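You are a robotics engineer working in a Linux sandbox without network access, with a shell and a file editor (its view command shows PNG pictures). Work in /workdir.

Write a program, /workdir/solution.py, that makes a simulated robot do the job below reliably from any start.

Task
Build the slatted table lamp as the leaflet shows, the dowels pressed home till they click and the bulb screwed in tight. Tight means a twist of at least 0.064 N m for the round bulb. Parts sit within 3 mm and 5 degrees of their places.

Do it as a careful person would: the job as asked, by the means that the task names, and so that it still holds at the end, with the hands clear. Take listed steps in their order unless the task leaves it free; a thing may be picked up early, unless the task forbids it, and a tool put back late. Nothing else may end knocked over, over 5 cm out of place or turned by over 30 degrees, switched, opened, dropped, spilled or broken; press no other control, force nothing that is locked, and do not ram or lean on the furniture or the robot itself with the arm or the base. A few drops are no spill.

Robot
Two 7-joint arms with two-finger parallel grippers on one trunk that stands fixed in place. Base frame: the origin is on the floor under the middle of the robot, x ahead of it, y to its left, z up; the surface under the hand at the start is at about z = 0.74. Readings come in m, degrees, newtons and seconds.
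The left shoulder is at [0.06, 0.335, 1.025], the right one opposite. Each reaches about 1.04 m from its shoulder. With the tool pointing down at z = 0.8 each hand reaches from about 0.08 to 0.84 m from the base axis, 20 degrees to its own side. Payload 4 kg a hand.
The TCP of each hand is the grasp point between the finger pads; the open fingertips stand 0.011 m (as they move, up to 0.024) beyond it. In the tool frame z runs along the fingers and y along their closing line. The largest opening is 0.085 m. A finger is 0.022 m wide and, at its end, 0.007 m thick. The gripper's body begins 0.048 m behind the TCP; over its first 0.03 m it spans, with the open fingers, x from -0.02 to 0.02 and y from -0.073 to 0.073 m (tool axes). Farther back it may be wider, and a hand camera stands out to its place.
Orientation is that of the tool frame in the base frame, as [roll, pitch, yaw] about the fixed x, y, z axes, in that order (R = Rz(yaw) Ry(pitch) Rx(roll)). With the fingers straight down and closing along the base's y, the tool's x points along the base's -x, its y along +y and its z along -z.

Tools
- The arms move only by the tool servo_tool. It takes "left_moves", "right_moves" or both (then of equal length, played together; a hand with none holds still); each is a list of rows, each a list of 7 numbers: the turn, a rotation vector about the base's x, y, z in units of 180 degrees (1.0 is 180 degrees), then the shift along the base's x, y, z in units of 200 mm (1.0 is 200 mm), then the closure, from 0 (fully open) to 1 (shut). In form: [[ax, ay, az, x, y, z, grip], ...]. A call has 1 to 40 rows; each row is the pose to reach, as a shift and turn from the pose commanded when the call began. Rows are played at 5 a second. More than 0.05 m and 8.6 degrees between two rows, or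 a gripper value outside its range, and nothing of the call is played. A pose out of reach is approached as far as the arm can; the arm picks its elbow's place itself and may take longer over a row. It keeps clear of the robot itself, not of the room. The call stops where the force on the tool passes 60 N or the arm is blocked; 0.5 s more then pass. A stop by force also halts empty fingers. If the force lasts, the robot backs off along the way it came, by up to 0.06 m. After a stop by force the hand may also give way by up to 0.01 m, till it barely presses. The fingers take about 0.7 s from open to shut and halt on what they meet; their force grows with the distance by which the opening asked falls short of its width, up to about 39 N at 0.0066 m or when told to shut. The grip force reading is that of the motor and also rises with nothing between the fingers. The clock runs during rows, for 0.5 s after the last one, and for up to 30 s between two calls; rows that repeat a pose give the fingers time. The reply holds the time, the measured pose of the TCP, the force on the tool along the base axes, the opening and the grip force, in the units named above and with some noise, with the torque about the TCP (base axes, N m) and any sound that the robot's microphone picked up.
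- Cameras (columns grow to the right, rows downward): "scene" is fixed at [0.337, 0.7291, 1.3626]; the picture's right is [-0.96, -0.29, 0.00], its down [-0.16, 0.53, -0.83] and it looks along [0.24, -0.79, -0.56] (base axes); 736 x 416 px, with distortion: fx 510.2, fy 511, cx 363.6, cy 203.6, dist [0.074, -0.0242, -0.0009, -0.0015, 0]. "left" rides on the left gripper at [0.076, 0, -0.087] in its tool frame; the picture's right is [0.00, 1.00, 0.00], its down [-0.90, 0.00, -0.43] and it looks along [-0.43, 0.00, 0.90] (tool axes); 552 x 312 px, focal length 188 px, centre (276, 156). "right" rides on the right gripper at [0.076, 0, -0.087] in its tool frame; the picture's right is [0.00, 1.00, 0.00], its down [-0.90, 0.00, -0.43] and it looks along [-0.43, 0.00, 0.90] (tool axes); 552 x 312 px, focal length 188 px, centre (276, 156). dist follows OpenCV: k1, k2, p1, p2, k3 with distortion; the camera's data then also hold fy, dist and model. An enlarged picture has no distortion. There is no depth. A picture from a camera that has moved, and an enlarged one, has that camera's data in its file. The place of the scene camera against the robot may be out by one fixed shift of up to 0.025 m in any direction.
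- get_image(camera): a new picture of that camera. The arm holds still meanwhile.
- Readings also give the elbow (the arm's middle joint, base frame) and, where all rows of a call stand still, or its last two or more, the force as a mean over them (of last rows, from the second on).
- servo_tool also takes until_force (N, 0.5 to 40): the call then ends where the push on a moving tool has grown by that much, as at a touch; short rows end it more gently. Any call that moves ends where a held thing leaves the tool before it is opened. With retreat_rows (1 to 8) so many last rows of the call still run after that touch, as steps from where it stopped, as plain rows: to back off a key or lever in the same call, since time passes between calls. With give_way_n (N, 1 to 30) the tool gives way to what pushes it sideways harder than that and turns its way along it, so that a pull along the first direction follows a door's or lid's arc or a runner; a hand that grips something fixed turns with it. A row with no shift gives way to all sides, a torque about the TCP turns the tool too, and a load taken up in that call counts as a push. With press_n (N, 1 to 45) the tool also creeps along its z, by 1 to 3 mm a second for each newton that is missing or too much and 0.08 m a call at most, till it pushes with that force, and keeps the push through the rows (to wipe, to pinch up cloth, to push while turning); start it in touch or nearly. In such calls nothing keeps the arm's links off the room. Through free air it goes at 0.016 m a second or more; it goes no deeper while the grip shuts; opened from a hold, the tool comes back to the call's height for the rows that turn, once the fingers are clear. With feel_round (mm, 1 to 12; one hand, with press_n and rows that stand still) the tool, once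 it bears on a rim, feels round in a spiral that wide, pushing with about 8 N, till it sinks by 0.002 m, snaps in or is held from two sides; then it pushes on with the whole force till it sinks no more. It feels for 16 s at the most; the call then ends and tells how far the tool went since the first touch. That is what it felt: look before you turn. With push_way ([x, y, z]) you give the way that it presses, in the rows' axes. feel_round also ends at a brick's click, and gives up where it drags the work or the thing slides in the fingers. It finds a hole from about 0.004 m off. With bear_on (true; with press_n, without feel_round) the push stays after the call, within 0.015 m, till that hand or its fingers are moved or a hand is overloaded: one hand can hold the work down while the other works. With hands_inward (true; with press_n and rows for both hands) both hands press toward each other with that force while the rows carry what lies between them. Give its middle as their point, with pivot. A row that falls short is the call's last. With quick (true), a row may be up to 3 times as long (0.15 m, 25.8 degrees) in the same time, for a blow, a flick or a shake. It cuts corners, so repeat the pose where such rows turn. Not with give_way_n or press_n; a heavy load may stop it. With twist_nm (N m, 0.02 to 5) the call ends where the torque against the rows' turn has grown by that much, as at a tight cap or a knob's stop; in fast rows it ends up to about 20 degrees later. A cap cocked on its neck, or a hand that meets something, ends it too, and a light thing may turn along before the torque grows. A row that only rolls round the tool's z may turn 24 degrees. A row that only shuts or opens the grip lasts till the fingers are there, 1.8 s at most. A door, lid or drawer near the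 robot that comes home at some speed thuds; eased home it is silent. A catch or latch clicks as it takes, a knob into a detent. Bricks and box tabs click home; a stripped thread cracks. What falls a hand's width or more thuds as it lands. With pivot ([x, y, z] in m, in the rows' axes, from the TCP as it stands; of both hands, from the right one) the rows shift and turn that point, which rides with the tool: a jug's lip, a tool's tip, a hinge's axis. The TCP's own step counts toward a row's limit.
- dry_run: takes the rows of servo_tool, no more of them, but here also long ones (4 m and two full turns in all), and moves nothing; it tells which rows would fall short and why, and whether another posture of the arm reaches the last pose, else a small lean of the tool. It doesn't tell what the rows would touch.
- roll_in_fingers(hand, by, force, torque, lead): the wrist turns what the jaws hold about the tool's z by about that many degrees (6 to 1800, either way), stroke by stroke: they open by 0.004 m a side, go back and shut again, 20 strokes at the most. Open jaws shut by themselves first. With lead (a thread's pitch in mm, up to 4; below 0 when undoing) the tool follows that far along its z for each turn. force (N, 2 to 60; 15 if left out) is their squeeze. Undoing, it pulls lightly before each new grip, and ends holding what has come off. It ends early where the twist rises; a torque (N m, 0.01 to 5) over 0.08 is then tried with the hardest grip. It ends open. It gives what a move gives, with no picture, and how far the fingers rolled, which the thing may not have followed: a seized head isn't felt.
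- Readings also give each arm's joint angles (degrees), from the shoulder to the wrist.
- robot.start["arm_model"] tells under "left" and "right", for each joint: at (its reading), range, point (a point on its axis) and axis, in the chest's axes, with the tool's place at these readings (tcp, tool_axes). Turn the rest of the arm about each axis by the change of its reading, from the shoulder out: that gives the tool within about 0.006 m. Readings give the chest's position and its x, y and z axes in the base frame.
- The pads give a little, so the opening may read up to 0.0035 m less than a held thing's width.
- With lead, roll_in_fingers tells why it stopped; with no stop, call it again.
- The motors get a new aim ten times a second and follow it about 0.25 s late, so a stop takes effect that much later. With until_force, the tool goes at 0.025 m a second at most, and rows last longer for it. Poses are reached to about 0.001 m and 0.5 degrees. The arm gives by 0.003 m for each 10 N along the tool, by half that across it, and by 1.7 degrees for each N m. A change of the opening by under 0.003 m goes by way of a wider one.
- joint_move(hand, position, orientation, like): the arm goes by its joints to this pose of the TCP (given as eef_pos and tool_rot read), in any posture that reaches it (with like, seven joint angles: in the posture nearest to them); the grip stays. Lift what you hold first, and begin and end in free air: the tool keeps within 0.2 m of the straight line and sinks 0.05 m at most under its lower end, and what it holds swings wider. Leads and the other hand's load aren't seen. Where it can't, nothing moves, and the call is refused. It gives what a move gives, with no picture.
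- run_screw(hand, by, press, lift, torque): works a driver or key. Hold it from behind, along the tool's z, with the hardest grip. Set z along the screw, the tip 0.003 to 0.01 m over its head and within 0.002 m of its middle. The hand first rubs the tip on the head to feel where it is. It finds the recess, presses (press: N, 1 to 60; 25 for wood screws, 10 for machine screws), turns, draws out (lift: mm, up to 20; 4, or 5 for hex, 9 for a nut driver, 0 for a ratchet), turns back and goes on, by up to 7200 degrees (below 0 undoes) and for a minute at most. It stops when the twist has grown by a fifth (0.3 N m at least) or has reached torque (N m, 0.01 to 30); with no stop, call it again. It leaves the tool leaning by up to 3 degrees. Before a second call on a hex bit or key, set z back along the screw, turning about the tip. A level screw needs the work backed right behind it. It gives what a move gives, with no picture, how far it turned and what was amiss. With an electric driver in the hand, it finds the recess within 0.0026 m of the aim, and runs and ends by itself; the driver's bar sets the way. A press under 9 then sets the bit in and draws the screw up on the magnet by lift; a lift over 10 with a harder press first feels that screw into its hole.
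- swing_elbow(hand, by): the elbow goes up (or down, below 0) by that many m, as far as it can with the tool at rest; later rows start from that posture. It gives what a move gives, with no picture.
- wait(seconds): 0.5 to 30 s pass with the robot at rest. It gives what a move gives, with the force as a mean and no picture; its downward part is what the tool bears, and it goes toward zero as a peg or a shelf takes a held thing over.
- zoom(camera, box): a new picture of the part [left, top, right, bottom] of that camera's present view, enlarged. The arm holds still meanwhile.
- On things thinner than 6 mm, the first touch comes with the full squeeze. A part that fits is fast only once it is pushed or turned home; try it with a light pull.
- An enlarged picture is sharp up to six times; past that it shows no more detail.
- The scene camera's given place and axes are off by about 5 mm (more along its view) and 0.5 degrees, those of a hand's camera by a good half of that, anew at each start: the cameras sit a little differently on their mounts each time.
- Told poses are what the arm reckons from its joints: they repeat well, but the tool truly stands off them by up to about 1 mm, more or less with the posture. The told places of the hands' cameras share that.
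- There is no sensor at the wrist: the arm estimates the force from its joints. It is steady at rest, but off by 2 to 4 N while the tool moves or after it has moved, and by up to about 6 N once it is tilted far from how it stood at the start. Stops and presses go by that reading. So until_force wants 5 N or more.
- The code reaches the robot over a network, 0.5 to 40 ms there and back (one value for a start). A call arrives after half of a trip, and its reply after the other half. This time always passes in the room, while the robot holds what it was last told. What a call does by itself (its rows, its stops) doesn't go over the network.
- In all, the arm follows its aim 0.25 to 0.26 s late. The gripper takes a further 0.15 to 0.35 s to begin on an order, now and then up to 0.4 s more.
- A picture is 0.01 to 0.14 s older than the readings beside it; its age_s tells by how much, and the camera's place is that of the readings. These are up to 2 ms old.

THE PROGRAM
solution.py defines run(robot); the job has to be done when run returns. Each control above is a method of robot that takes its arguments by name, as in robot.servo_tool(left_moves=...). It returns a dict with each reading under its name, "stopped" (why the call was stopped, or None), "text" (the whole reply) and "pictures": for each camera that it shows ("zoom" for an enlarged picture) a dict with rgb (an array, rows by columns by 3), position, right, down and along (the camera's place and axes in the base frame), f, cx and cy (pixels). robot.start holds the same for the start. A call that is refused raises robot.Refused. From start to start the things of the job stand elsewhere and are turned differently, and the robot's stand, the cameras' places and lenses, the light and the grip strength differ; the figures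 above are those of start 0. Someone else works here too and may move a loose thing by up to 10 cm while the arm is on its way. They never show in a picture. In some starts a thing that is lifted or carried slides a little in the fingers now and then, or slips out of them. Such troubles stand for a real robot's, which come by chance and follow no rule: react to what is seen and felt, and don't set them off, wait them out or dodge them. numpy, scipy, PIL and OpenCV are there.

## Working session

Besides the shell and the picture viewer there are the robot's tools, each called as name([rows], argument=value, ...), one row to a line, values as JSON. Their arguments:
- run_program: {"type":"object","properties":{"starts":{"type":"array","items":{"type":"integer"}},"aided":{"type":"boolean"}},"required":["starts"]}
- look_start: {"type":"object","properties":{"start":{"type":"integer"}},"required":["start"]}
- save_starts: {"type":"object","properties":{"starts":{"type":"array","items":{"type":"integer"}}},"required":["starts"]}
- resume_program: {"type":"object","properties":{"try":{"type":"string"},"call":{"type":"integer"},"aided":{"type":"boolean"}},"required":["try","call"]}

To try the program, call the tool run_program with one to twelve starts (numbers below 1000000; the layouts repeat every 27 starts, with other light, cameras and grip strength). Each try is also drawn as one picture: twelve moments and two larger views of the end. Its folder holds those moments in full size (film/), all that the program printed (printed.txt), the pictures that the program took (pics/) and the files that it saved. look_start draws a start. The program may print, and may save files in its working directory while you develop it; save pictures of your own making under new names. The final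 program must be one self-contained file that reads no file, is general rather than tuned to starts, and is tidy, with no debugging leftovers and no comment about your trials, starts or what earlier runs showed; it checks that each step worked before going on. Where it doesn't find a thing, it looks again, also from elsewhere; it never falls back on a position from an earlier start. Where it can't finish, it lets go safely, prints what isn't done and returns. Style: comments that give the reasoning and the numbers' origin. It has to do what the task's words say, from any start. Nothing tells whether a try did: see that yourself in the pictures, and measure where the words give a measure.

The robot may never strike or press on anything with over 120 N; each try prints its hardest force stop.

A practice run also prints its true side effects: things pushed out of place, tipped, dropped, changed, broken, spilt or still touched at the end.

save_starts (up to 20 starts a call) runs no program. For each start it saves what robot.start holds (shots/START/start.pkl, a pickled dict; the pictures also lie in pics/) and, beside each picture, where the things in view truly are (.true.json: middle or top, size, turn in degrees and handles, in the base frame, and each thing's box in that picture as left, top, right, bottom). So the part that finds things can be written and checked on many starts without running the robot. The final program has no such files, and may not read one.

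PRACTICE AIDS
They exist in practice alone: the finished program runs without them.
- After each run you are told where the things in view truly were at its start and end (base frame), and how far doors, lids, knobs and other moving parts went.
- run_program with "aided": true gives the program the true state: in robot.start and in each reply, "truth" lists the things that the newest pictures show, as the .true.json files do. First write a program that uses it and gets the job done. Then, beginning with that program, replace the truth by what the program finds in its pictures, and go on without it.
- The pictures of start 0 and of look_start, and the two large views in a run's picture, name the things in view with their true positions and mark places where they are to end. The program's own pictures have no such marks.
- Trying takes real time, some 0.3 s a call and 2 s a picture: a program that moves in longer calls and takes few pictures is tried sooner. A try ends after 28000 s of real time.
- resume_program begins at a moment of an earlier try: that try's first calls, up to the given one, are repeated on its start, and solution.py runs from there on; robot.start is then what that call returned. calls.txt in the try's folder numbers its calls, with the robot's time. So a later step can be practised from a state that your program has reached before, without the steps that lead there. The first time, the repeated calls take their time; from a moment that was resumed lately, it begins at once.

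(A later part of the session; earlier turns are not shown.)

```bash
cd /workdir && cat dev/hooks.py dev/off.py dev/ed.py dev/lg.sh dev/stat.py dev/build.sh dev/mont.py; ls runs; ls runs/011_start0 | head -30; ls start0 start0/*
```

```text
# ======================================================= DEV HOOKS (not part of the final file)
import time as _time, traceback as _tb, sys as _sys, pickle as _pk
_LOG = open('log.txt', 'w', buffering=1)
_S = dict(n=0, t=0.0, truth=None, depth=0, pic=0, job=None)
_TN = {'base': 'lamp base', 'bulb': 'round bulb', 'frame': 'lamp frame', 'dowel': 'beech dowel'}
np.set_printoptions(precision=1, suppress=True, linewidth=200)


def _log(*a):
    print(f"{_S['n']:4d} {_S['t']:6.1f} " + ' ' * _S['depth'], *a, file=_LOG)


class _Robot:
    def __init__(s, r):
        s.r, s.start, s.Refused = r, r.start, r.Refused

    def __getattr__(s, tool):
        def f(**k):
            rep = getattr(s.r, tool)(**k)
            _S['n'] += 1
            _S['t'] = rep.get('t', _S['t'])
            if rep.get('truth') and rep.get('pictures'):
                _S['truth'] = rep['truth']
            if rep.get('pictures'):
                _S['pic'] += 1
            heard = [l for l in rep['text'].splitlines() if l.startswith('heard')]
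            if tool in ('servo_tool', 'roll_in_fingers'):
                h = k.get('hand') or ('left' if 'left_moves' in k else 'right')
                rows = len(k.get(h + '_moves', []))
                _log(f". {h[0]}{rows}{'u%g' % k['until_force'] if 'until_force' in k else ''}", np.array(rep[h + '_eef_pos']) * 1000,
                     np.array(rep[h + '_tool_rot']).round(), 'F', np.array(rep[h + '_contact_force']), 'w%.1f' % (1000 * rep[h + '_grip_width']),
                     'j7 %.0f' % rep[h + '_joint angles'][6], ('STOP ' + (str(rep['stopped'])[11:17] if 'changed' in rep['stopped'] else rep['stopped'][:150])) if rep['stopped'] else '', *heard)
                if tool != 'servo_tool' or (rep['stopped'] and 'changed' not in str(rep['stopped'])):
                    _log('TEXT', [l for l in rep['text'].splitlines() if not l.startswith(('left_', 'right_', 'chest', 't:'))])
            elif heard:
                _log(*heard)
            return rep
        return f


def _err(thing):
    if not _S['truth']:
        return ''
    ts = [t for t in _S['truth'] if t['name'] == _TN.get(thing.name, thing.name)]
    if not ts:
        return 'no truth'
    mid = apply(thing.T, (0, 0, 0.028)) if thing.name == 'base' else thing.middle
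    t = min(ts, key=lambda t: norm(t['centre'] - mid))
    tilt = np.degrees(np.arccos(min(1, abs(thing.T[2, 2]))))
    return f"err {(mid - t['centre']) * 1000}" + ('' if thing.shape in ROUND else f" yaw {wrap(heading(thing.T[:3, 0]) - t['yaw'], 180):.1f}") + f" tilt {tilt:.1f}/{t['tilt']}"


def _draw(p, things, others, name):
    k = 1100 / p.size[0]
    im = cv2.resize(np.uint8(p.rgb), None, fx=k, fy=k, interpolation=cv2.INTER_CUBIC)
    for t in things:
        tr = Trace(t, p, others)
        if len(tr.lines):
            tr.match(np.eye(4), 0.8)
            for q, f in zip(tr.pixels, tr.found):
                cv2.circle(im, np.int32(((q + 0.5) * k - 0.5) * 16), 22, (0, 0, 255) if f else (255, 0, 0), -1, cv2.LINE_AA, 4)
    cv2.imwrite(name, im[..., ::-1], [cv2.IMWRITE_JPEG_QUALITY, 80])


_fit0 = fit


def fit(thing, pictures, others, motion):
    r = _fit0(thing, pictures, others, motion)
    who = _sys._getframe(1).f_code.co_name
    who = _sys._getframe(2).f_code.co_name if who == '<listcomp>' else who
    if who not in ('judge', 'calibrate'):
        new = Thing(thing.shape, r[0] @ thing.T)
        _log(f"FIT {who} {thing.name} share {r[1]:.2f} n {r[2]} moved {(new.middle - thing.middle) * 1000} {rotvec(r[0])}", _err(new))
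        p = pictures[0]
        keep = p.in_front
        p.in_front = [t for t in keep if t is not thing]
        _draw(p, [new], [o for o in others if o is not thing], f"f{_S['n']:04d}_{who}_{thing.name.split()[0]}.jpg")
        p.in_front = keep
    return r


_cal0 = calibrate


def calibrate(arm, pictures, thing):
    r = _cal0(arm, pictures, thing)
    _log(f'CAL {arm.name} share {r:.2f}', arm.mount[:3, 3] * 1000, rotvec(arm.mount).round(2).tolist(), _err(thing))
    return r


_disc0 = discover


def discover(shapes, pictures, known, clutter):
    t0 = _time.process_time()
    r = _disc0(shapes, pictures, known, clutter)
    _log(f'DISC {len(shapes)} wanted {len(pictures)} pics {_time.process_time() - t0:.1f}s:', *[f'{t.name}{(t.middle * 1000).round().astype(int)}' for t in r])
    return r


def _desc(a):
    if isinstance(a, Plan):
        p, q = a.thing.T @ a.grasp.hand, a.goal @ inv(a.grasp.held)
        return f"{a.arm.name} {a.thing.name} at {a.thing.middle * 1000} grip {a.grasp.hand[:3, 3] * 1000} lean {norm(tool_lean(p)):.0f}/{norm(tool_lean(q)):.0f} yaw {tool_yaw(p):.0f}/{tool_yaw(q):.0f} spare {a.spare * 1000:.0f}"
    if isinstance(a, Thing):
        return f'{a.name}{(a.middle * 1000).round()}'
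    if isinstance(a, Step):
        return f'{a.shape.name}'
    if isinstance(a, np.ndarray) and a.shape == (4, 4):
        return f'{a[:3, 3] * 1000}y{heading(a[:3, 0]):.0f}'
    if isinstance(a, (float, np.floating)):
        return f'{a:.4f}'
    return str(a) if isinstance(a, (str, bool, int, np.bool_, type(None))) else '_'


def _wrap(cls, name):
    f0 = getattr(cls, name, None)
    if f0 is None:
        return

    def f(self, *a, **k):
        _log('>', name, *map(_desc, a))
        _S['depth'] += 1
        t0 = _time.process_time()
        try:
            r = f0(self, *a, **k)
        except Exception as e:
            if not hasattr(e, 'told'):
                e.told = 1
                _log('!!', type(e).__name__, e)
            raise
        finally:
            _S['depth'] -= 1
        if r is not None:
            _log('<', name, _desc(r), f'cpu {_time.process_time() - t0:.1f}')
        return r
    setattr(cls, name, f)


for _n in 'survey seek lose pick put_down relocate recover choose_site bring insert press inspect screw_in push_home release shove'.split():
    _wrap(Job, _n)
_photo0, _play0, _init0 = Arm.photo, Arm.play, Job.__init__


def _init(self, robot):
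    _init0(self, robot)
    _S['job'] = self


def _photo(self, points=None):
    p, j = _photo0(self, points), _S['job']
    _pk.dump(dict(png=cv2.imencode('.png', np.uint8(p.rgb))[1], told=p.told, f=p.f, centre=p.centre, arm=self.name, T=self.T, opening=self.opening, mount=self.mount,
                  load=self.load and (self.load.name, self.load.T), width=self.width, things=[(t.name, t.T) for t in j.others()], done=j.done, truth=_S['truth'],
                  missing=[s.name for s in j.missing], who=_sys._getframe(1).f_code.co_name), open(f"p{_S['n']:04d}.pkl", 'wb'))
    return p


def _play(self, poses, **k):
    r = _play0(self, poses, **k)
    if not r and self.off(poses[-1]) > 0.0025:
        _log('   off', (self.T - poses[-1])[:3, 3] * 1000, rotvec(self.T @ inv(poses[-1])))
    return r


Arm.photo, Arm.play, Job.__init__ = _photo, _play, _init
_adv0 = Job.advance


def _adv(self):
    if _S.get('done') != self.done:
        _S['done'] = self.done
        _log(f'===== STEP {self.done} {STEPS[self.done].shape.name}')
        _pk.dump(dict(things=[(t.name, t.T) for t in self.things], clutter=self.clutter, missing=[s.name for s in self.missing], done=self.done,
                      mounts=[a.mount for a in self.arms], n=_S['n'], arm=self.arm.name, closure=[a.closure for a in self.arms]), open(f'state{self.done}.pkl', 'wb'))
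    return _adv0(self)


Job.advance = _adv
_run0 = run


def run(robot):
    t0 = _time.time()
    try:
        _run0(_Robot(robot))
    except Exception:
        _log(_tb.format_exc())
        print(_tb.format_exc()[-600:])
    print(f"calls {_S['n']} pics {_S['pic']} t {_S['t']:.0f} real {_time.time() - t0:.0f} cpu {_time.process_time():.0f}")
# offline helpers
import glob, pickle, time, sys
exec(''.join(open(f).read() for f in sorted(glob.glob('/workdir/src/*.py'))))
from PIL import Image
np.set_printoptions(precision=4,suppress=True,linewidth=200)
class FA:
    def __init__(s): s.mount=np.eye(4)
NAMES={'lamp base':BASE,'tube shade':TUBE,'round bulb':BULB,'long slat':LONG,'short slat':SHORT,'lamp frame':FRAME,'beech dowel':DOWEL}
def survey(s):
    S=pickle.load(open(f'/workdir/runs/007_start{s}/survey.pkl','rb')); A={'left':FA(),'right':FA()}
    P=[Picture(e['pic'],A[e['hand']],[hand_at(e['T'],min(e['w'],0.085))]) for e in S]
    tr={}
    for e in S:
        for t in e['truth'] or []:
            if t['name'] in NAMES: tr[(t['name'],tuple(t['centre']))]=Thing(NAMES[t['name']],flat(*t['centre'][:2],t['foot_top_z'][0],t['yaw']))
    return P,list(tr.values()),A
def draw(p,things,scale=2,others=(),hand=False):
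    im=cv2.resize(np.uint8(p.rgb),None,fx=scale,fy=scale,interpolation=cv2.INTER_CUBIC)
    for t in things:
        tr=Trace(t,p,[o for o in [*things,*others,*p.in_front] if o is not t])
        if len(tr.lines)==0: continue
        tr.match(np.eye(4),0.8)
        for q,f in zip(tr.pixels,tr.found): cv2.circle(im,np.int32(((q+0.5)*scale-0.5)*16),14,(0,0,255) if f else (255,0,0),-1,cv2.LINE_AA,4)
    if hand:
        h=p.in_front[0]
        for c in h.shape.solids[:7]:
            w=apply(h.T,c); H=ConvexHull(w); seg=chop(w[np.vstack([H.simplices[:,:2],H.simplices[:,1:],H.simplices[:,::2]])],0.002).reshape(-1,3)
            seg=seg[apply(inv(p.T),seg)[:,2]>0.01]
            if len(seg): cv2.polylines(im,[cv2.convexHull(np.int32((p.project(seg)+0.5)*scale))],True,(255,255,0),1)
    return im
def save(ims,cols,out='/tmp/m.png'):
    while len(ims)%cols: ims.append(0*ims[0])
    Image.fromarray(np.vstack([np.hstack(ims[i:i+cols]) for i in range(0,len(ims),cols)])).save(out)
def calib_truth(P,T,A):
    mount=freedoms(np.eye(4),0.57,**dict.fromkeys('xyzXYZ',3))
    for n,a in A.items():
        PP=[p for p in P if p.arm is a]; num=np.zeros(6)
        G=[t for t in T if t.shape in(BASE,LONG,SHORT,FRAME)]
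        trs=[]
        for p in PP:
            for t in G:
                tr=Trace(t,p,[o for o in T+p.in_front if o is not t])
                if len(tr.lines)>40: trs.append((tr,fit(t,[p],T,sliding(t,8))[0]))
        for g in (1.5,1.0):
            for tr,M in trs: tr.match(M if g>1.2 else np.eye(4),g)
            num=least_squares(lambda n:np.concatenate([n]+[t.misfit(np.eye(4),t.picture.told@mount(n)) for t,_ in trs]),num,loss='soft_l1',f_scale=2).x
            a.mount=mount(num)
        a.num=num
def csurvey(s):
    P,T,A=survey(s); f=f'/tmp/cal{s}.pkl'
    try: M=pickle.load(open(f,'rb'))
    except Exception: calib_truth(P,T,A); M={n:a.mount for n,a in A.items()}; pickle.dump(M,open(f,'wb')); print(s,[a.num.round(1) for a in A.values()])
    for n in A: A[n].mount=M[n]
    return P,T,A
import json, os
LENS=np.eye(4); LENS[:3,3]=(0.076,0,-0.087); LENS[:3,:3]=np.transpose([(0,1,0),(-0.9026,0,-0.4305),(-0.4305,0,0.9026)])
def rawpics(run,mounts=None,w=0.085):
    A={'left':FA(),'right':FA()}; P=[]
    for k,m in zip(A,mounts or []): A[k].mount=m
    for f in sorted(glob.glob(f'/workdir/runs/{run}/pics/*.json'),key=lambda f:int(os.path.basename(f).split('_')[0])):
        nm=os.path.basename(f)[:-5].split('_')[1]
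        if nm not in A or os.path.basename(f).startswith('000'): continue
        d=json.load(open(f)); d['rgb']=np.array(Image.open(f[:-4]+'png').convert('RGB')); d.setdefault('f',188); d.setdefault('cx',276); d.setdefault('cy',156)
        p=Picture(d,A[nm],[]); p.in_front=[hand_at(p.told@inv(LENS),w)]; p.file=f; P.append(p)
    return P
SH={s.name:s for s in (BASE,RACK,FRAME,TUBE,BULB,DOWEL,LONG,SHORT)}
def lampshape(done):
    s=BASE
    for st in STEPS[:done]: s=s.plus(st.shape,st.place)
    return s
def loadpic(f):
    d=pickle.load(open(f,'rb')); a=FA(); a.mount=d['mount']; t=d['told']
    data=dict(rgb=cv2.imdecode(d['png'],1),f=d['f'],cx=d['centre'][0],cy=d['centre'][1],position=t[:3,3],right=t[:3,0],down=t[:3,1],along=t[:3,2])
    p=Picture(data,a,[hand_at(d['T'],d['opening'])]+([Thing(SH[d['load'][0]],d['load'][1])] if d['load'] else []))
    p.d=d; p.things=[Thing(lampshape(d['done']) if n=='base' else SH[n],T) for n,T in d['things']]
    return p
def sub(f,a,b):
    s=open(f).read(); assert s.count(a)==1,(f,a,s.count(a)); open(f,'w').write(s.replace(a,b))
def span(f,a,b,new):
    s=open(f).read(); assert s.count(a)==1,(f,a,s.count(a)); i=s.index(a); j=s.index(b,i+1) if b else len(s); open(f,'w').write(s[:i]+new+s[j:])
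HD,PO,S,V,D,A,P,J=['/workdir/src/'+n+'.py' for n in '10_head 20_pose 30_shapes 40_vision 50_detect 60_arm 70_plan 80_job'.split()]; H='/workdir/dev/hooks.py'
#!/bin/bash
# log without the plain moves:  lg.sh RUNDIR [from] [to] [width]
awk -v a=${2:-0} -v b=${3:-99999} '$1+0>=a && $1+0<=b' $1/log.txt | grep -v '^ *[0-9]* *[0-9.]* *\. [lr][0-9]* .* j7 [-0-9]* *$' | sed -e 's/  */ /g' -e 's/\[ /[/g' -e 's/ \]/]/g' | cut -c1-${4:-170}
import sys,re,glob,numpy as np,collections
np.set_printoptions(precision=2,suppress=True)
D=collections.defaultdict(list)
for f in glob.glob(f'/workdir/runs/{sys.argv[1]}*/log.txt'):
    step=-1; seen=set()
    for l in open(f):
        m=re.search(r'STEP (\d+)',l)
        if m: step=int(m[1])
        m=re.search(r'(\d+) +[\d.]+ +FIT (\w+) ([a-z ]+) share ([\d.]+) n (\d+)',l)
        if m:
            if (m[1],m[2]) in seen: continue
            seen.add((m[1],m[2]))
            e=re.search(r'err \[([^\]]*)\]',l); e=np.array(e[1].split(),float) if e else np.full(3,np.nan)
            D[m[2],m[3]+(f'{step:02d}' if m[2]=='measure_lamp' else '')].append((float(m[4]),int(m[5]),np.hypot(*e[:2]),abs(e[2])))
for k in sorted(D):
    a=np.array(D[k]); q=lambda c,p:np.nanpercentile(a[:,c],p)
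    print(*k,len(a),'share',q(0,[0,10,50]),'n',q(1,[0,50]).astype(int),'xy',q(2,[50,90]).round(1),'z',q(3,[50,90]).round(1))
#!/bin/bash
cd /workdir; cat src/*.py > solution.py; [ "$1" = dev ] && cat dev/hooks.py >> solution.py; python3 -m py_compile solution.py; wc -l solution.py
import sys, numpy as np, os
from PIL import Image, ImageDraw
def mont(files,out,cols=2,scale=1):
    ims=[Image.open(f).convert('RGB') for f in files]
    w=max(i.width for i in ims); h=max(i.height for i in ims)
    rows=(len(ims)+cols-1)//cols
    M=Image.new('RGB',(w*cols,h*rows))
    for k,(i,f) in enumerate(zip(ims,files)):
        ImageDraw.Draw(i).text((2,2),os.path.basename(f),fill=(255,0,255))
        M.paste(i,((k%cols)*w,(k//cols)*h))
    if scale!=1: M=M.resize((int(M.width*scale),int(M.height*scale)),Image.LANCZOS)
    M.save(out)
if __name__=='__main__':
    mont(sys.argv[4:],sys.argv[1],int(sys.argv[2]),float(sys.argv[3]))
002_start0
003_start0
004_start13
005_start13
006_start13
007_start27
007_start28
007_start29
007_start30
007_start31
007_start32
007_start33
007_start34
007_start35
007_start36
007_start37
007_start38
008_start7
009_start0
010_start0
010_start1
010_start10
010_start6
011_start0
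011_start1
011_start10
011_start11
011_start2
011_start3
011_start4
011_start5
011_start6
011_start7
011_start8
011_start9
calls.txt
f0041_measure_long.jpg
f0046_measure_long.jpg
f0056_measure_load_long.jpg
f0066_measure_base.jpg
f0071_measure_base.jpg
f0082_measure_load_base.jpg
f0092_measure_dowel.jpg
f0097_measure_dowel.jpg
f0107_measure_lamp_base.jpg
f0107_measure_load_dowel.jpg
f0109_measure_lamp_base.jpg
f0109_measure_load_dowel.jpg
f0117_inspect_dowel.jpg
f0117_measure_lamp_base.jpg
f0121_measure_dowel.jpg
f0123_measure_dowel.jpg
f0131_measure_lamp_base.jpg
f0131_measure_load_dowel.jpg
f0133_measure_lamp_base.jpg
f0133_measure_load_dowel.jpg
f0145_inspect_dowel.jpg
f0145_measure_lamp_base.jpg
f0149_measure_dowel.jpg
f0151_measure_dowel.jpg
f0161_measure_lamp_base.jpg
f0161_measure_load_dowel.jpg
f0163_measure_lamp_base.jpg
f0163_measure_load_dowel.jpg
f0172_inspect_dowel.jpg
start0:
pics

start0/pics:
000_left.json
000_left.png
000_right.json
000_right.png
000_scene.json
000_scene.png
```

```bash
cd /workdir && python3 dev/stat.py 011; for s in 0 1 9; do grep -E 'FIT measure_lamp' runs/011_start$s/log.txt | tail -3 | cut -c1-150; done
```

```text
inspect bulb 26 share [0.23 0.42 0.79] n [30 30] xy [  1.1 105.2] z [ 1.2 14.3]
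inspect dowel 46 share [0.02 0.89 0.98] n [56 56] xy [1.3 2.4] z [1.8 5. ]
inspect long slat 57 share [0.2  0.69 0.88] n [48 76] xy [1.1 1.7] z [0.7 6.2]
inspect short slat 23 share [0.21 0.79 0.87] n [66 75] xy [0.6 1.4] z [1.2 1.6]
inspect tube shade 10 share [0.07 0.64 0.9 ] n [104 104] xy [ 1.1 17.5] z [0.4 1.6]
measure base 24 share [0.86 0.87 0.9 ] n [165 208] xy [1.  1.6] z [0. 0.]
measure bulb 70 share [0.66 0.8  0.9 ] n [26 42] xy [0.9 1.4] z [0. 0.]
measure dowel 121 share [0.89 0.95 1.  ] n [54 55] xy [1.1 1.9] z [0. 0.]
measure long slat 65 share [0.72 0.9  0.95] n [108 117] xy [0.8 1.5] z [0. 0.]
measure short slat 70 share [0.85 0.95 0.97] n [90 99] xy [1.  1.4] z [0. 0.]
measure tube shade 22 share [0.1  0.94 0.96] n [122 124] xy [0.9 1.9] z [0. 0.]
measure_lamp base00 123 share [0.52 0.84 0.91] n [137 237] xy [1.9 2.4] z [0. 0.]
measure_lamp base01 36 share [0.74 0.8  0.9 ] n [125 187] xy [0.5 1.2] z [0. 0.]
measure_lamp base02 33 share [0.72 0.76 0.92] n [142 203] xy [0.9 1.6] z [0. 0.]
measure_lamp base03 36 share [0.73 0.78 0.94] n [137 192] xy [0.8 2.1] z [0. 0.]
measure_lamp base04 201 share [0.83 0.92 0.94] n [123 138] xy [0.6 1.8] z [0. 0.]
measure_lamp base05 29 share [0.93 0.95 0.96] n [114 161] xy [1.  1.4] z [0. 0.]
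measure_lamp base06 31 share [0.71 0.89 0.93] n [100 115] xy [0.8 1.4] z [0. 0.]
measure_lamp base07 64 share [0.62 0.66 0.84] n [166 192] xy [0.8 1.9] z [0. 0.]
measure_lamp base08 42 share [0.55 0.6  0.65] n [134 215] xy [0.8 1.9] z [0. 0.]
measure_lamp base09 18 share [0.57 0.6  0.74] n [201 245] xy [0.5 0.9] z [0. 0.]
measure_lamp base10 9 share [0.7  0.74 0.83] n [249 259] xy [0.8 1.2] z [0. 0.]
measure_lamp base11 11 share [0.73 0.76 0.84] n [255 271] xy [0.9 1.2] z [0. 0.]
measure_lamp base12 94 share [0.51 0.54 0.57] n [336 352] xy [0.4 0.6] z [0. 0.]
measure_lamp base13 4 share [0.57 0.58 0.63] n [382 392] xy [1.  1.5] z [0. 0.]
measure_load base 13 share [0.26 0.42 0.89] n [138 160] xy [0.6 1.4] z [0.5 0.7]
measure_load bulb 190 share [0.55 0.67 0.77] n [38 48] xy [6.1 8. ] z [7.4 9.3]
measure_load dowel 196 share [0.96 0.98 1.  ] n [38 43] xy [1.5 2.4] z [0.6 1.4]
measure_load long slat 62 share [0.74 0.77 0.84] n [46 56] xy [0.9 1.7] z [0.4 1.4]
measure_load short slat 145 share [0.86 0.92 0.94] n [65 83] xy [1.3 1.7] z [1.7 2.2]
measure_load tube shade 21 share [0.47 0.62 0.75] n [102 108] xy [1.1 1.7] z [0.4 0.7]
1306 3207.1    FIT measure_lamp base share 0.58 n 349 moved [-0.7 -1.  -0. ] [0.  0.  0.4] err [-0.3 -0.4  0. ] yaw -0.2 tilt 0.0/0
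1312 3227.2    FIT measure_lamp base share 0.64 n 339 moved [-0.9 -0.4  0. ] [0.  0.  0.4] err [-0.5 -0.2  0. ] yaw -0.3 tilt 0.0/0
1314 3228.8    FIT measure_lamp base share 0.55 n 343 moved [0.2 0.  0. ] [0.  0.  0.1] err [-0.3 -0.2  0. ] yaw -0.2 tilt 0.0/0
 516 1019.7    FIT measure_lamp base share 0.71 n 395 moved [-0.1  1.   0. ] [0.  0.  0.2] err [-0.4  0.7 -0. ] yaw 0.8 tilt 0.0/0
 518 1021.4    FIT measure_lamp base share 0.67 n 382 moved [-0.1  0.2  0. ] [0. 0. 0.] err [-0.6  0.9 -0. ] yaw 0.8 tilt 0.0/0
 528 1036.8   FIT measure_lamp base share 0.59 n 425 moved [ 0.2 -0.1  0. ] [ 0.  0. -0.] err [-0.3  0.8 -0. ] yaw 0.8 tilt 0.0/0
 537 1020.5    FIT measure_lamp base share 0.69 n 337 moved [-0.2  0.2  0. ] [ 0.   0.  -0.1] err [ 2.3  0.6 -0. ] yaw -0.4 tilt 0.0/0
 545 1033.6   FIT measure_lamp base share 0.64 n 377 moved [-0.3 -0.7  0. ] [0.  0.  0.6] err [ 2. -0. -0.] yaw 0.3 tilt 0.0/0
 560 1062.5    FIT measure_lamp base share 0.57 n 389 moved [-0.4  0.6  0. ] [ 0.   0.  -0.4] err [ 1.6  0.6 -0. ] yaw -0.2 tilt 0.0/0
```

```bash
cd /workdir && ls runs/011_start1/f052* runs/011_start9/f056* runs/011_start0/f1314*; python3 dev/mont.py /tmp/m.png 2 0.8 runs/011_start1/f0528_measure_lamp_base.jpg runs/011_start9/f0560_measure_lamp_base.jpg runs/011_start0/f1314_measure_lamp_base.jpg runs/011_start1/f0518_measure_lamp_base.jpg
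```

```text
runs/011_start0/f1314_measure_lamp_base.jpg
runs/011_start0/f1314_measure_load_short.jpg
runs/011_start1/f0528_measure_lamp_base.jpg
runs/011_start9/f0560_measure_lamp_base.jpg
runs/011_start9/f0560_measure_load_short.jpg
```

View /tmp/m.png

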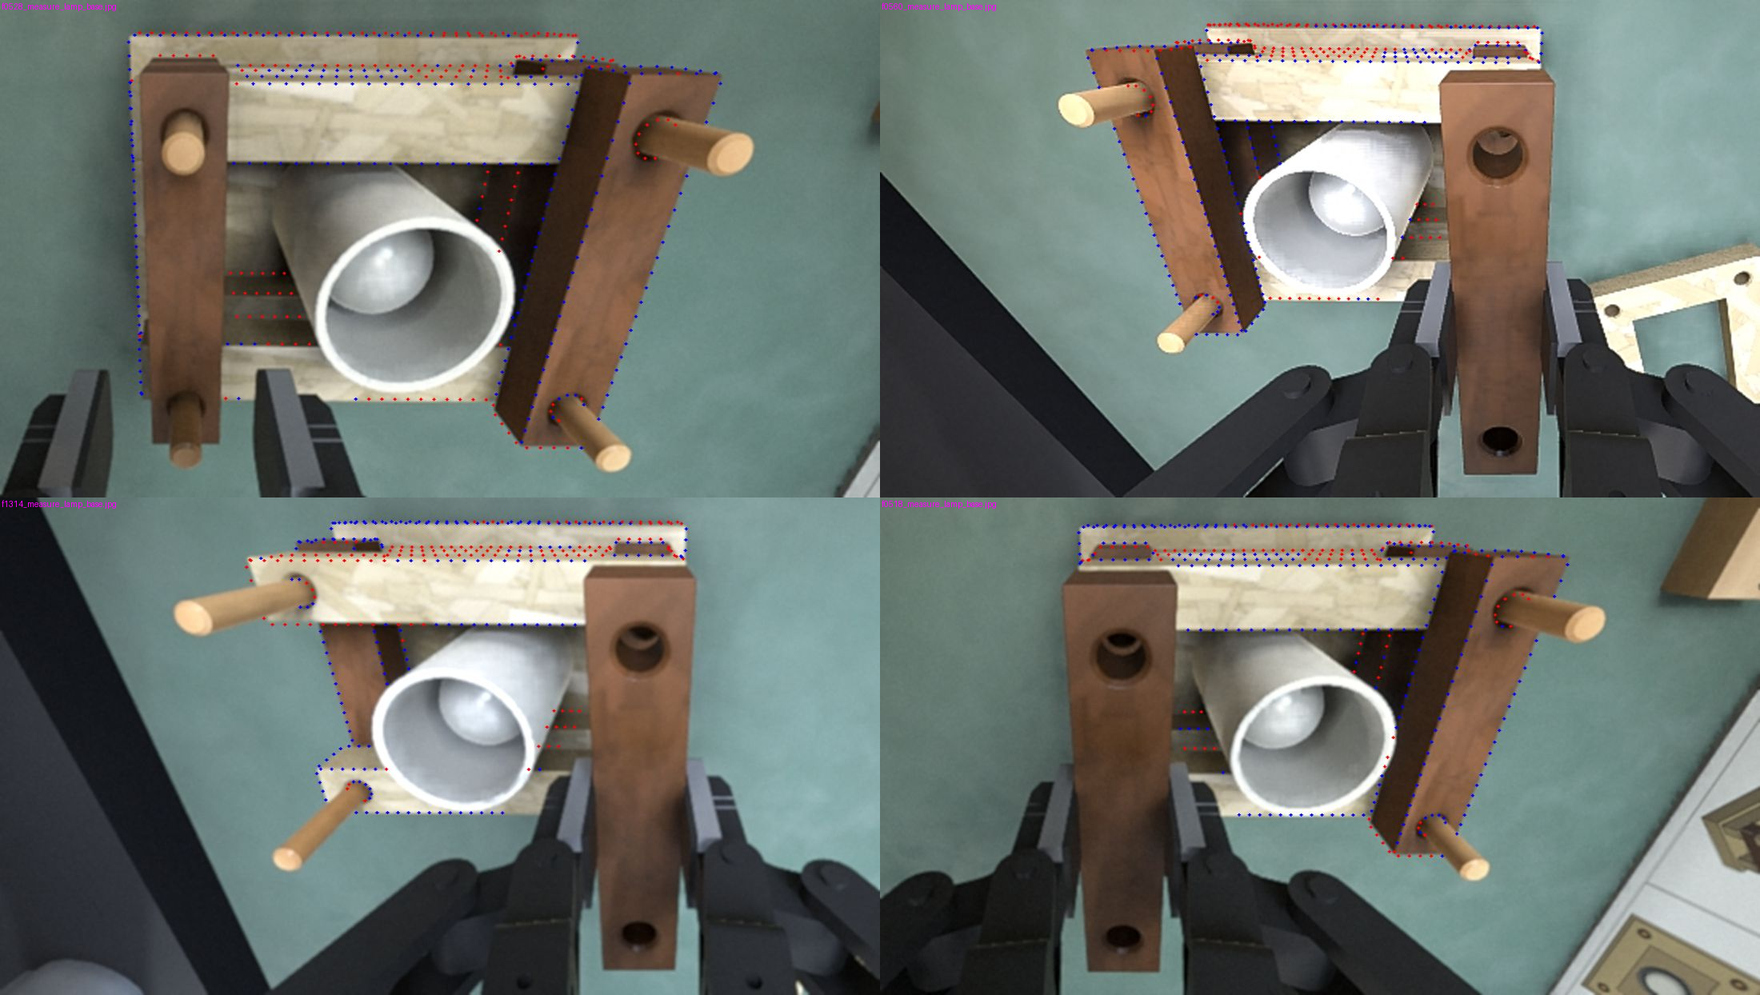

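```bash
cd /workdir && grep -E 'CAL' runs/011_start*/log.txt | sed -e 's/  */ /g' -e 's/runs.011_//' -e 's/log.txt//' | cut -c1-150; n=$(grep -m1 '> insert' runs/011_start5/log.txt | awk '{print $1}'); awk -v a=$n '$1+0>=a-12 && $1+0<=a+22' runs/011_start5/log.txt | sed -e 's/  */ /g' | cut -c1-170
```

```text
start0/: 18 49.0 CAL left share 0.89 [1.3 1.1 3.7] [-0.11, 0.09, 0.01] err [-0.5 -0.2 0. ] yaw 0.1 tilt 0.0/0
start0/: 36 93.0 CAL right share 0.90 [-0.2 0.9 -6.1] [-0.05, 0.09, -0.01] err [-0.7 -0.6 0. ] yaw 0.1 tilt 0.0/0
start1/: 18 49.0 CAL left share 0.91 [-0.5 2.2 -2.7] [-0.05, -0.14, -0.06] err [0.4 0.5 0. ] yaw 0.6 tilt 0.0/0
start1/: 36 93.4 CAL right share 0.91 [ 1. -1.1 1. ] [-0.15, 0.02, 0.02] err [-0.1 -0.2 0. ] yaw 0.6 tilt 0.0/0
start10/: 18 48.8 CAL left share 0.88 [ 1.9 -2. 1.9] [0.13, 0.03, -0.02] err [-0.8 -0.1 0. ] yaw -0.2 tilt 0.0/0
start10/: 36 94.0 CAL right share 0.88 [ 3. -1.9 1. ] [0.22, -0.09, -0.05] err [-0.7 -0. 0. ] yaw -0.2 tilt 0.0/0
start11/: 34 78.9 CAL left share 0.64 [-0.2 -5.5 4.3] [-0.25, -0.24, -0.06] err [ 0.4 -0.2 0. ] yaw 0.1 tilt 0.0/0
start11/: 52 121.3 CAL right share 0.90 [ 0.5 -0.4 -0. ] [-0.06, -0.38, -0.05] err [0.9 0.2 0. ] yaw -0.4 tilt 0.0/0
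start2/: 18 48.0 CAL left share 0.90 [-0.2 -0.5 1.9] [-0.11, -0.16, -0.04] err [0.5 0.6 0. ] yaw 0.1 tilt 0.0/0
start2/: 36 92.4 CAL right share 0.92 [-0.3 0.4 -2.2] [-0.03, 0.09, 0.02] err [ 0.5 -0.3 -0. ] yaw -0.1 tilt 0.0/0
start3/: 18 49.2 CAL left share 0.91 [ 1.4 0.5 -1.9] [0.19, -0.17, -0.0] err [ 1. -0.9 0. ] yaw 0.3 tilt 0.0/0
start3/: 36 95.1 CAL right share 0.91 [0.9 3.5 1.5] [0.14, 0.3, 0.03] err [-0.2 0.7 0. ] yaw 0.3 tilt 0.0/0
start4/: 18 49.2 CAL left share 0.92 [ 1.5 -0.3 -1.7] [-0.18, 0.23, 0.01] err [ 1.4 -0.3 0. ] yaw -0.2 tilt 0.0/0
start4/: 36 93.8 CAL right share 0.91 [ 0.4 -0.7 -0. ] [-0.12, -0.05, 0.0] err [0.6 0.5 0. ] yaw -0.5 tilt 0.0/0
start5/: 24 36.2 CAL left share 0.90 [-1.9 -3.4 -8. ] [-0.07, -0.14, -0.2] err [3. 1.2 0. ] yaw 0.6 tilt 0.0/0
start5/: 42 76.9 CAL right share 0.92 [-2.5 0.2 -0.6] [-0.18, -0.01, -0.05] err [-1.1 -1.3 0. ] yaw 0.6 tilt 0.0/0
start6/: 18 49.4 CAL left share 0.91 [ 2.2 -1.4 1.4] [-0.2, -0.27, -0.06] err [-0.5 -0.4 -0. ] yaw -0.2 tilt 0.0/0
start6/: 36 93.7 CAL right share 0.91 [-0.5 -0.5 2.6] [0.26, 0.51, 0.05] err [-0.5 0.2 0. ] yaw -0.1 tilt 0.0/0
start7/: 18 48.4 CAL left share 0.91 [ 2.5 -2.1 2.6] [0.34, 0.22, 0.08] err [-0.2 0.8 0. ] yaw -0.6 tilt 0.0/0
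start7/: 36 91.6 CAL right share 0.91 [-2.3 3.3 -2.2] [-0.09, 0.03, -0.01] err [-0.3 0.8 0. ] yaw -0.1 tilt 0.0/0
start8/: 18 49.2 CAL left share 0.89 [0.9 1.3 4.9] [-0.09, 0.21, 0.01] err [ 1.1 -0.3 0. ] yaw 0.5 tilt 0.0/0
start8/: 36 94.1 CAL right share 0.75 [ 0.8 1.5 -6.4] [0.34, -0.11, -0.08] err [ 0.1 -1.1 0. ] yaw -0.0 tilt 0.0/0
start9/: 18 48.4 CAL left share 0.91 [-5.4 1.3 -1.6] [-0.01, 0.02, 0.0] err [-0.4 -1.4 0. ] yaw -0.2 tilt 0.0/0
start9/: 36 93.0 CAL right share 0.92 [1.5 1.5 0.1] [0.2, -0.06, -0.0] err [ 0.3 -1. 0. ] yaw 0.0 tilt 0.0/0
 106 206.9 . r22 [ 360.4 -479.6 1049.8] [180. -0. 0.] F [-1.2 -0.8 -1.6] w43.6 j7 25 
 107 211.9 . l22 [752.9 167.4 967.6] [180. -10. -15.] F [-1.8 -0.2 0.5] w85.3 j7 -17 
 109 213.9 . l3 [752.9 167. 967.7] [180. -10. -15.] F [-1.3 -0.2 1.8] w23.8 j7 -18 
 110 213.9 FIT measure dowel share 0.95 n 55 moved [-0.9 -0.9 0. ] [0. 0. 0.] err [ 1.3 0.8 -0. ] tilt 0.0/0
 111 216.9 . l12u6 [760.7 163.7 919.3] [180. -10. -15.] F [-1.3 0.5 4.2] w23.8 j7 -20 
 112 216.9 FIT measure dowel share 1.00 n 55 moved [0.2 0.3 0. ] [0. 0. 0.] err [ 1.5 1.1 -0. ] tilt 0.0/0
 113 220.2 . l13u6 [769.9 161.9 870.2] [-180. -10. -15.] F [-0.9 2.3 2.1] w23.8 j7 -20 
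 114 221.3 . l3 [769.4 161. 870.2] [180. -10. -15.] F [0.8 1.6 2. ] w23.8 j7 -21 
 115 222.4 . l3 [768.9 162.1 869. ] [180. -10. -15.] F [-1. 0.1 2.6] w23.8 j7 -20 
 116 223.5 . l3 [769.9 161.8 870.2] [180. -10. -15.] F [-0.7 1.1 1.8] w23.8 j7 -21 
 117 225.1 . l3 [769.8 161.8 870.2] [180. -10. -15.] F [-0.2 0.8 1.7] w10.1 j7 -21 
 118 226.6 . l5 [769.7 161.6 900.8] [180. -10. -15.] F [ 1.3 -0.7 1. ] w10.1 j7 -19 
 118 226.6 > insert dowel [-65. -45. 10.]y-0 0.0000
 119 227.5 . l8 [769.3 163.3 925.2] [-180. -11. -15.] F [-0.2 -0.2 1.5] w10.1 j7 -19 
 119 227.5 off [ -0.4 1.7 -98.7] [0.9 3. 0. ]
 120 229.9 . l9 [ 659.5 161.2 1023.6] [180. -14. -14.] F [-0.4 -0.3 1. ] w10.1 j7 -37 
 121 231.9 . l15 [ 600. 38.5 1024. ] [-179. -12. -37.] F [-0.5 1.9 1.5] w10.1 j7 -24 
 121 231.9 off [ 62.3 126.8 0.1] [-0.7 -1.4 23.1]
 122 232.6 . l9 [ 600.2 38.9 1024.8] [-179. -12. -37.] F [0.7 1.4 2. ] w10.1 j7 -24 
 122 232.6 off [ 62.5 127.2 0.9] [-0.7 -1.6 23.3]
 123 232.6 FIT measure_load dowel share 1.00 n 43 moved [ 0.2 0.7 -0.4] [0.1 0.3 0. ] err [ 2. 0.8 -0.4] tilt 1.4/1
 123 232.6 FIT measure_lamp base share 0.91 n 248 moved [2.6 0.3 0. ] [ 0. 0. -0.] err [2.6 0.3 0. ] yaw -0.0 tilt 0.0/0
 124 233.8 . l40u6 [ 597.3 33.4 1018.3] [-180. -12. -38.] F [-0.3 0.9 1. ] w10.1 j7 -23 
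 125 234.6 . l1u6 [ 597.5 33.3 1018.4] [-180. -12. -38.] F [-0.3 0.8 1.1] w10.1 j7 -23 
 125 234.6 off [ 58. 121.6 122.1] [-1. -1.3 22. ]
 126 235.7 . l3 [ 610.5 60.7 1044.8] [-180. -12. -38.] F [-0.9 0.1 -0.2] w10.1 j7 -18 
 127 237.0 . l4 [ 610.3 60.5 1065.4] [-180. -12. -38.] F [-1.1 0.7 0.7] w10.1 j7 -17 
 128 237.9 . l10 [ 602.9 46.7 1060.4] [-180. -12. -40.] F [0.7 1.5 0.4] w10.1 j7 -17 
 128 237.9 off [ 63.4 135.1 36.1] [-1. -1.3 20.2]
 129 238.7 . l9 [ 602.7 46.3 1060.2] [-180. -12. -40.] F [ 0.8 -0.2 1.7] w10.1 j7 -16 
 129 238.7 off [ 63.2 134.7 35.9] [-1.3 -1.1 19.9]
 130 238.7 FIT measure_load dowel share 1.00 n 45 moved [-0.1 -0.2 0.2] [-0. -0. 0.] err [2.3 0.1 0.3] tilt 1.7/2
 130 238.7 FIT measure_lamp base share 0.91 n 232 moved [-0.4 -0.1 0. ] [ 0. 0. -0.] err [2.2 0.2 0. ] yaw -0.0 tilt 0.0/0
 131 239.9 . l40u6 [ 601. 40.9 1053.6] [-180. -12. -41.] F [-0.8 2.4 0.1] w10.1 j7 -17 
 132 241.0 . l7u6 [ 599.1 36.6 1046.7] [-180. -12. -41.] F [-0.4 1.9 0.8] w10.1 j7 -17 
 132 241.0 off [ 59.8 125. 150.7] [-1.4 -1.2 18.9]
 133 242.2 . l3 [ 610.9 61. 1076.4] [180. -12. -41.] F [0.8 0.5 1.1] w10.1 j7 -12 
 134 243.6 . l4 [ 611.1 62. 1096.3] [180. -12. -41.] F [ 0. 1. -0.4] w10.1 j7 -10 
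 135 244.4 . l10 [ 611.1 62. 1096.3] [180. -12. -41.] F [-0.1 1. -0.3] w10.1 j7 -10 
 135 244.4 off [ 71.8 150.4 72.3] [-1.9 -1.2 18.9]
 136 245.1 . l10 [ 610.5 59.6 1095.5] [180. -12. -41.] F [0.1 0.4 0.8] w10.1 j7 -11 
 136 245.1 off [ 71.2 148. 71.5] [-1.9 -1.2 18.9]
 137 245.1 FIT measure_load dowel share 1.00 n 45 moved [-0. 0.2 0.5] [0.1 0.1 0. ] err [2.3 0. 1.1] tilt 2.1/2
 137 245.1 FIT measure_lamp base share 0.89 n 240 moved [-0.1 -0. 0. ] [ 0. 0. -0.] err [2.1 0.2 0. ] yaw -0.1 tilt 0.0/0
 138 246.9 . l40u6 [ 604.4 46.7 1076.4] [-180. -13. -43.] F [0. 1.8 0.9] w10.1 j7 -14 
 139 248.3 . l14u6 [ 601.4 39.4 1065.8] [180. -13. -43.] F [-0.9 1.1 2. ] w10.1 j7 -15 
 139 248.3 off [ 62.4 127.8 170.3] [-1.9 -1.3 16.8]
 140 249.4 . l3 [ 613. 62.7 1096.8] [180. -13. -43.] F [1.3 0.3 1.5] w10.1 j7 -10 
```

```bash
cd /workdir && head -48 runs/011_start5/log.txt | sed -e 's/  */ /g' | cut -c1-150; sed -n '1,3p;119,123p' runs/011_start5/calls.txt | cut -c1-300; grep -c '  off ' runs/011_start*/log.txt; ls runs/011_start5 | grep -v -E '^(f|p)[0-9]'
```

```text
 0 0.0 > survey
 1 8.6 . r40 [ 360.4 -479.4 1050.3] [180. 0. 0.] F [ 0. -0.8 -1.4] w85.3 j7 25 
 2 9.7 . l3 [ 479.1 257.8 1059.7] [-180. 0. -180.] F [ 0.6 -0.9 0.5] w85.3 j7 127 
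 3 18.2 . l40 [ 418.9 329.9 1023.1] [180. 0. 0.] F [-0.3 -0.7 1.5] w85.3 j7 -10 
 5 21.2 . l12 [ 650.7 330.4 1002.8] [-180. -20. 0.] F [0.4 0.2 0.3] w85.3 j7 -22 
 7 24.4 . l15 [ 653.3 63.4 1003. ] [180. -20. 0.] F [-0.4 1.2 1.9] w85.3 j7 -64 
 7 24.4 off [ 1.6 43.4 0.4] [-0.3 -0.1 0.4]
 8 25.1 . l5 [ 653.2 63.5 1003.4] [180. -20. 0.] F [-0.6 1.1 1.9] w85.3 j7 -64 
 8 25.1 off [ 1.5 43.5 0.8] [-0.2 -0.1 0.4]
 10 26.8 . l12 [ 545.6 45.2 1011.9] [180. -12. 0.] F [0.6 0.3 2. ] w85.3 j7 -72 
 10 26.8 off [127.2 25.2 -11.5] [ -0.3 -11.5 0.5]
 11 27.7 . l8 [ 521.6 41.4 1014.6] [180. -9. 0.] F [0.8 1.9 0.8] w85.3 j7 -74 
 11 27.7 off [103.2 21.4 -8.8] [-0.5 -9.4 0.5]
 12 27.7 DISC 1 wanted 1 pics 0.4s: base[ 645 -107 768]
 13 29.1 . l15 [ 524.2 40.7 1015.7] [180. -9. -0.] F [-0.4 0.8 0.5] w85.3 j7 -72 
 13 29.1 off [-52.5 120.5 -51. ] [-8.8 0.9 56.3]
 14 30.1 . l15 [ 526.9 39.7 1018.2] [179. -9. -0.] F [ 1.1 -0.1 0.9] w85.3 j7 -71 
 14 30.1 off [-49.8 119.5 -48.5] [-9. 0.9 55.8]
 16 30.9 . l13 [ 526.8 39.7 1017.9] [179. -10. -0.] F [0.4 0. 2. ] w85.3 j7 -71 
 16 30.9 off [-62.3 178. 91. ] [ 6.3 -1.7 -48. ]
 17 31.6 . l14 [ 529.2 39.2 1017.1] [179. -10. 0.] F [-0.2 -0.2 1.1] w85.3 j7 -72 
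 17 31.6 off [-59.9 177.5 90.2] [ 6.3 -1.7 -47.1]
 19 32.6 . l15 [ 531.7 38.1 1016.1] [179. -10. -0.] F [0.5 0.3 2.2] w85.3 j7 -72 
 19 32.6 off [-62.7 109.3 87.8] [-9.9 -0.5 56.1]
 20 33.5 . l15 [ 534.6 38. 1016.6] [179. -10. -0.] F [-2. 1.5 2.1] w85.3 j7 -71 
 20 33.5 off [-59.8 109.2 88.3] [-10.2 -0.9 55.6]
 22 35.1 . l36 [ 537.1 35.6 1014.7] [179. -10. -4.] F [-0.1 1.1 0.6] w85.3 j7 -67 
 22 35.1 off [-108.7 123.3 67.1] [-28.1 5.5 155.1]
 23 36.2 . l35 [ 539.3 36. 1014.4] [179. -10. -6.] F [-0.9 -0.2 -0.2] w85.3 j7 -65 
 23 36.2 off [-106.5 123.7 66.8] [-27.9 5.7 153.7]
 24 36.2 CAL left share 0.90 [-1.9 -3.4 -8. ] [-0.07, -0.14, -0.2] err [3. 1.2 0. ] yaw 0.6 tilt 0.0/0
 25 41.2 . l21 [ 360. 480.5 1050. ] [-180. -0. -0.] F [-0.8 1.5 1.2] w85.3 j7 -34 
 26 42.3 . r3 [ 360. -479.6 1050.3] [180. 0. 0.] F [ 0. -1.4 -0.4] w85.3 j7 25 
 27 45.8 . r15 [ 417.5 -169.7 1023.5] [180. 0. -0.] F [-0.4 -0.9 -1.3] w85.3 j7 -35 
 29 48.8 . r12 [ 651.5 -169.9 1001.7] [-180. -20. -0.] F [-2.3 -0.5 0.2] w85.3 j7 -36 
 31 52.4 . r15 [ 650.6 -480.1 1002.8] [180. -20. 0.] F [-1.5 -0.2 -0.8] w85.3 j7 1 
 33 55.3 . r12 [ 417.8 -479.3 1023.5] [-180. -0. 0.] F [-0.2 -0.5 -0.6] w85.3 j7 12 
 34 55.3 DISC 1 wanted 1 pics 0.3s:
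 34 55.3 DISC 1 wanted 1 pics 0.5s: base[ 648 -113 768]
 35 60.1 . r17 [ 579. -130.6 1065.7] [174. -6. 40.] F [-0.3 -1.5 -1.1] w85.3 j7 -1 
 37 65.7 . r25 [ 652.4 -137.4 944.2] [175. 7. 146.] F [-1.5 0.4 -0.4] w85.3 j7 98 
 39 71.3 . r25 [ 587.4 -141.3 925.3] [174. -6. 41.] F [-1.3 -1.6 -1.8] w85.3 j7 -6 
 41 76.9 . r25 [600.3 -74.3 929.3] [-172. -4. -64.] F [-0.8 -0.8 -0.6] w85.3 j7 -102 
 42 76.9 CAL right share 0.92 [-2.5 0.2 -0.6] [-0.18, -0.01, -0.05] err [-1.1 -1.3 0. ] yaw 0.6 tilt 0.0/0
 42 76.9 DISC 17 wanted 8 pics 6.1s: base[ 651 -106 768] rack[772 192 753] frame[ 764 -451 749] tube shade[429 46 792] long slat[694 108 751] long sla
 43 89.2 . r27 [ 393.5 -445.6 983.4] [-180. -0. 45.] F [ 0. -1.6 -1.2] w85.3 j7 49 
 45 92.3 . r13 [ 651.1 -445.8 971.2] [167. -12. 47.] F [-1. -0.6 -0.7] w85.3 j7 36 
 47 95.9 . r15 [ 650.2 -135.3 971.1] [168. -12. 46.] F [-0.9 -0.3 -0.7] w85.3 j7 2 
1 8.6 s servo_tool
2 9.7 s servo_tool
3 18.2 s servo_tool
119 227.5 s servo_tool
120 229.9 s servo_tool
121 231.9 s servo_tool
122 232.6 s servo_tool
123 232.6 s zoom
runs/011_start0/log.txt:11
runs/011_start1/log.txt:8
runs/011_start10/log.txt:16
runs/011_start11/log.txt:13
runs/011_start2/log.txt:92
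runs/011_start3/log.txt:57
runs/011_start4/log.txt:20
runs/011_start5/log.txt:366
runs/011_start6/log.txt:31
runs/011_start7/log.txt:9
runs/011_start8/log.txt:10
runs/011_start9/log.txt:25
calls.txt
film
film.png
log.txt
pics
printed.txt
solution.py
state0.pkl
```

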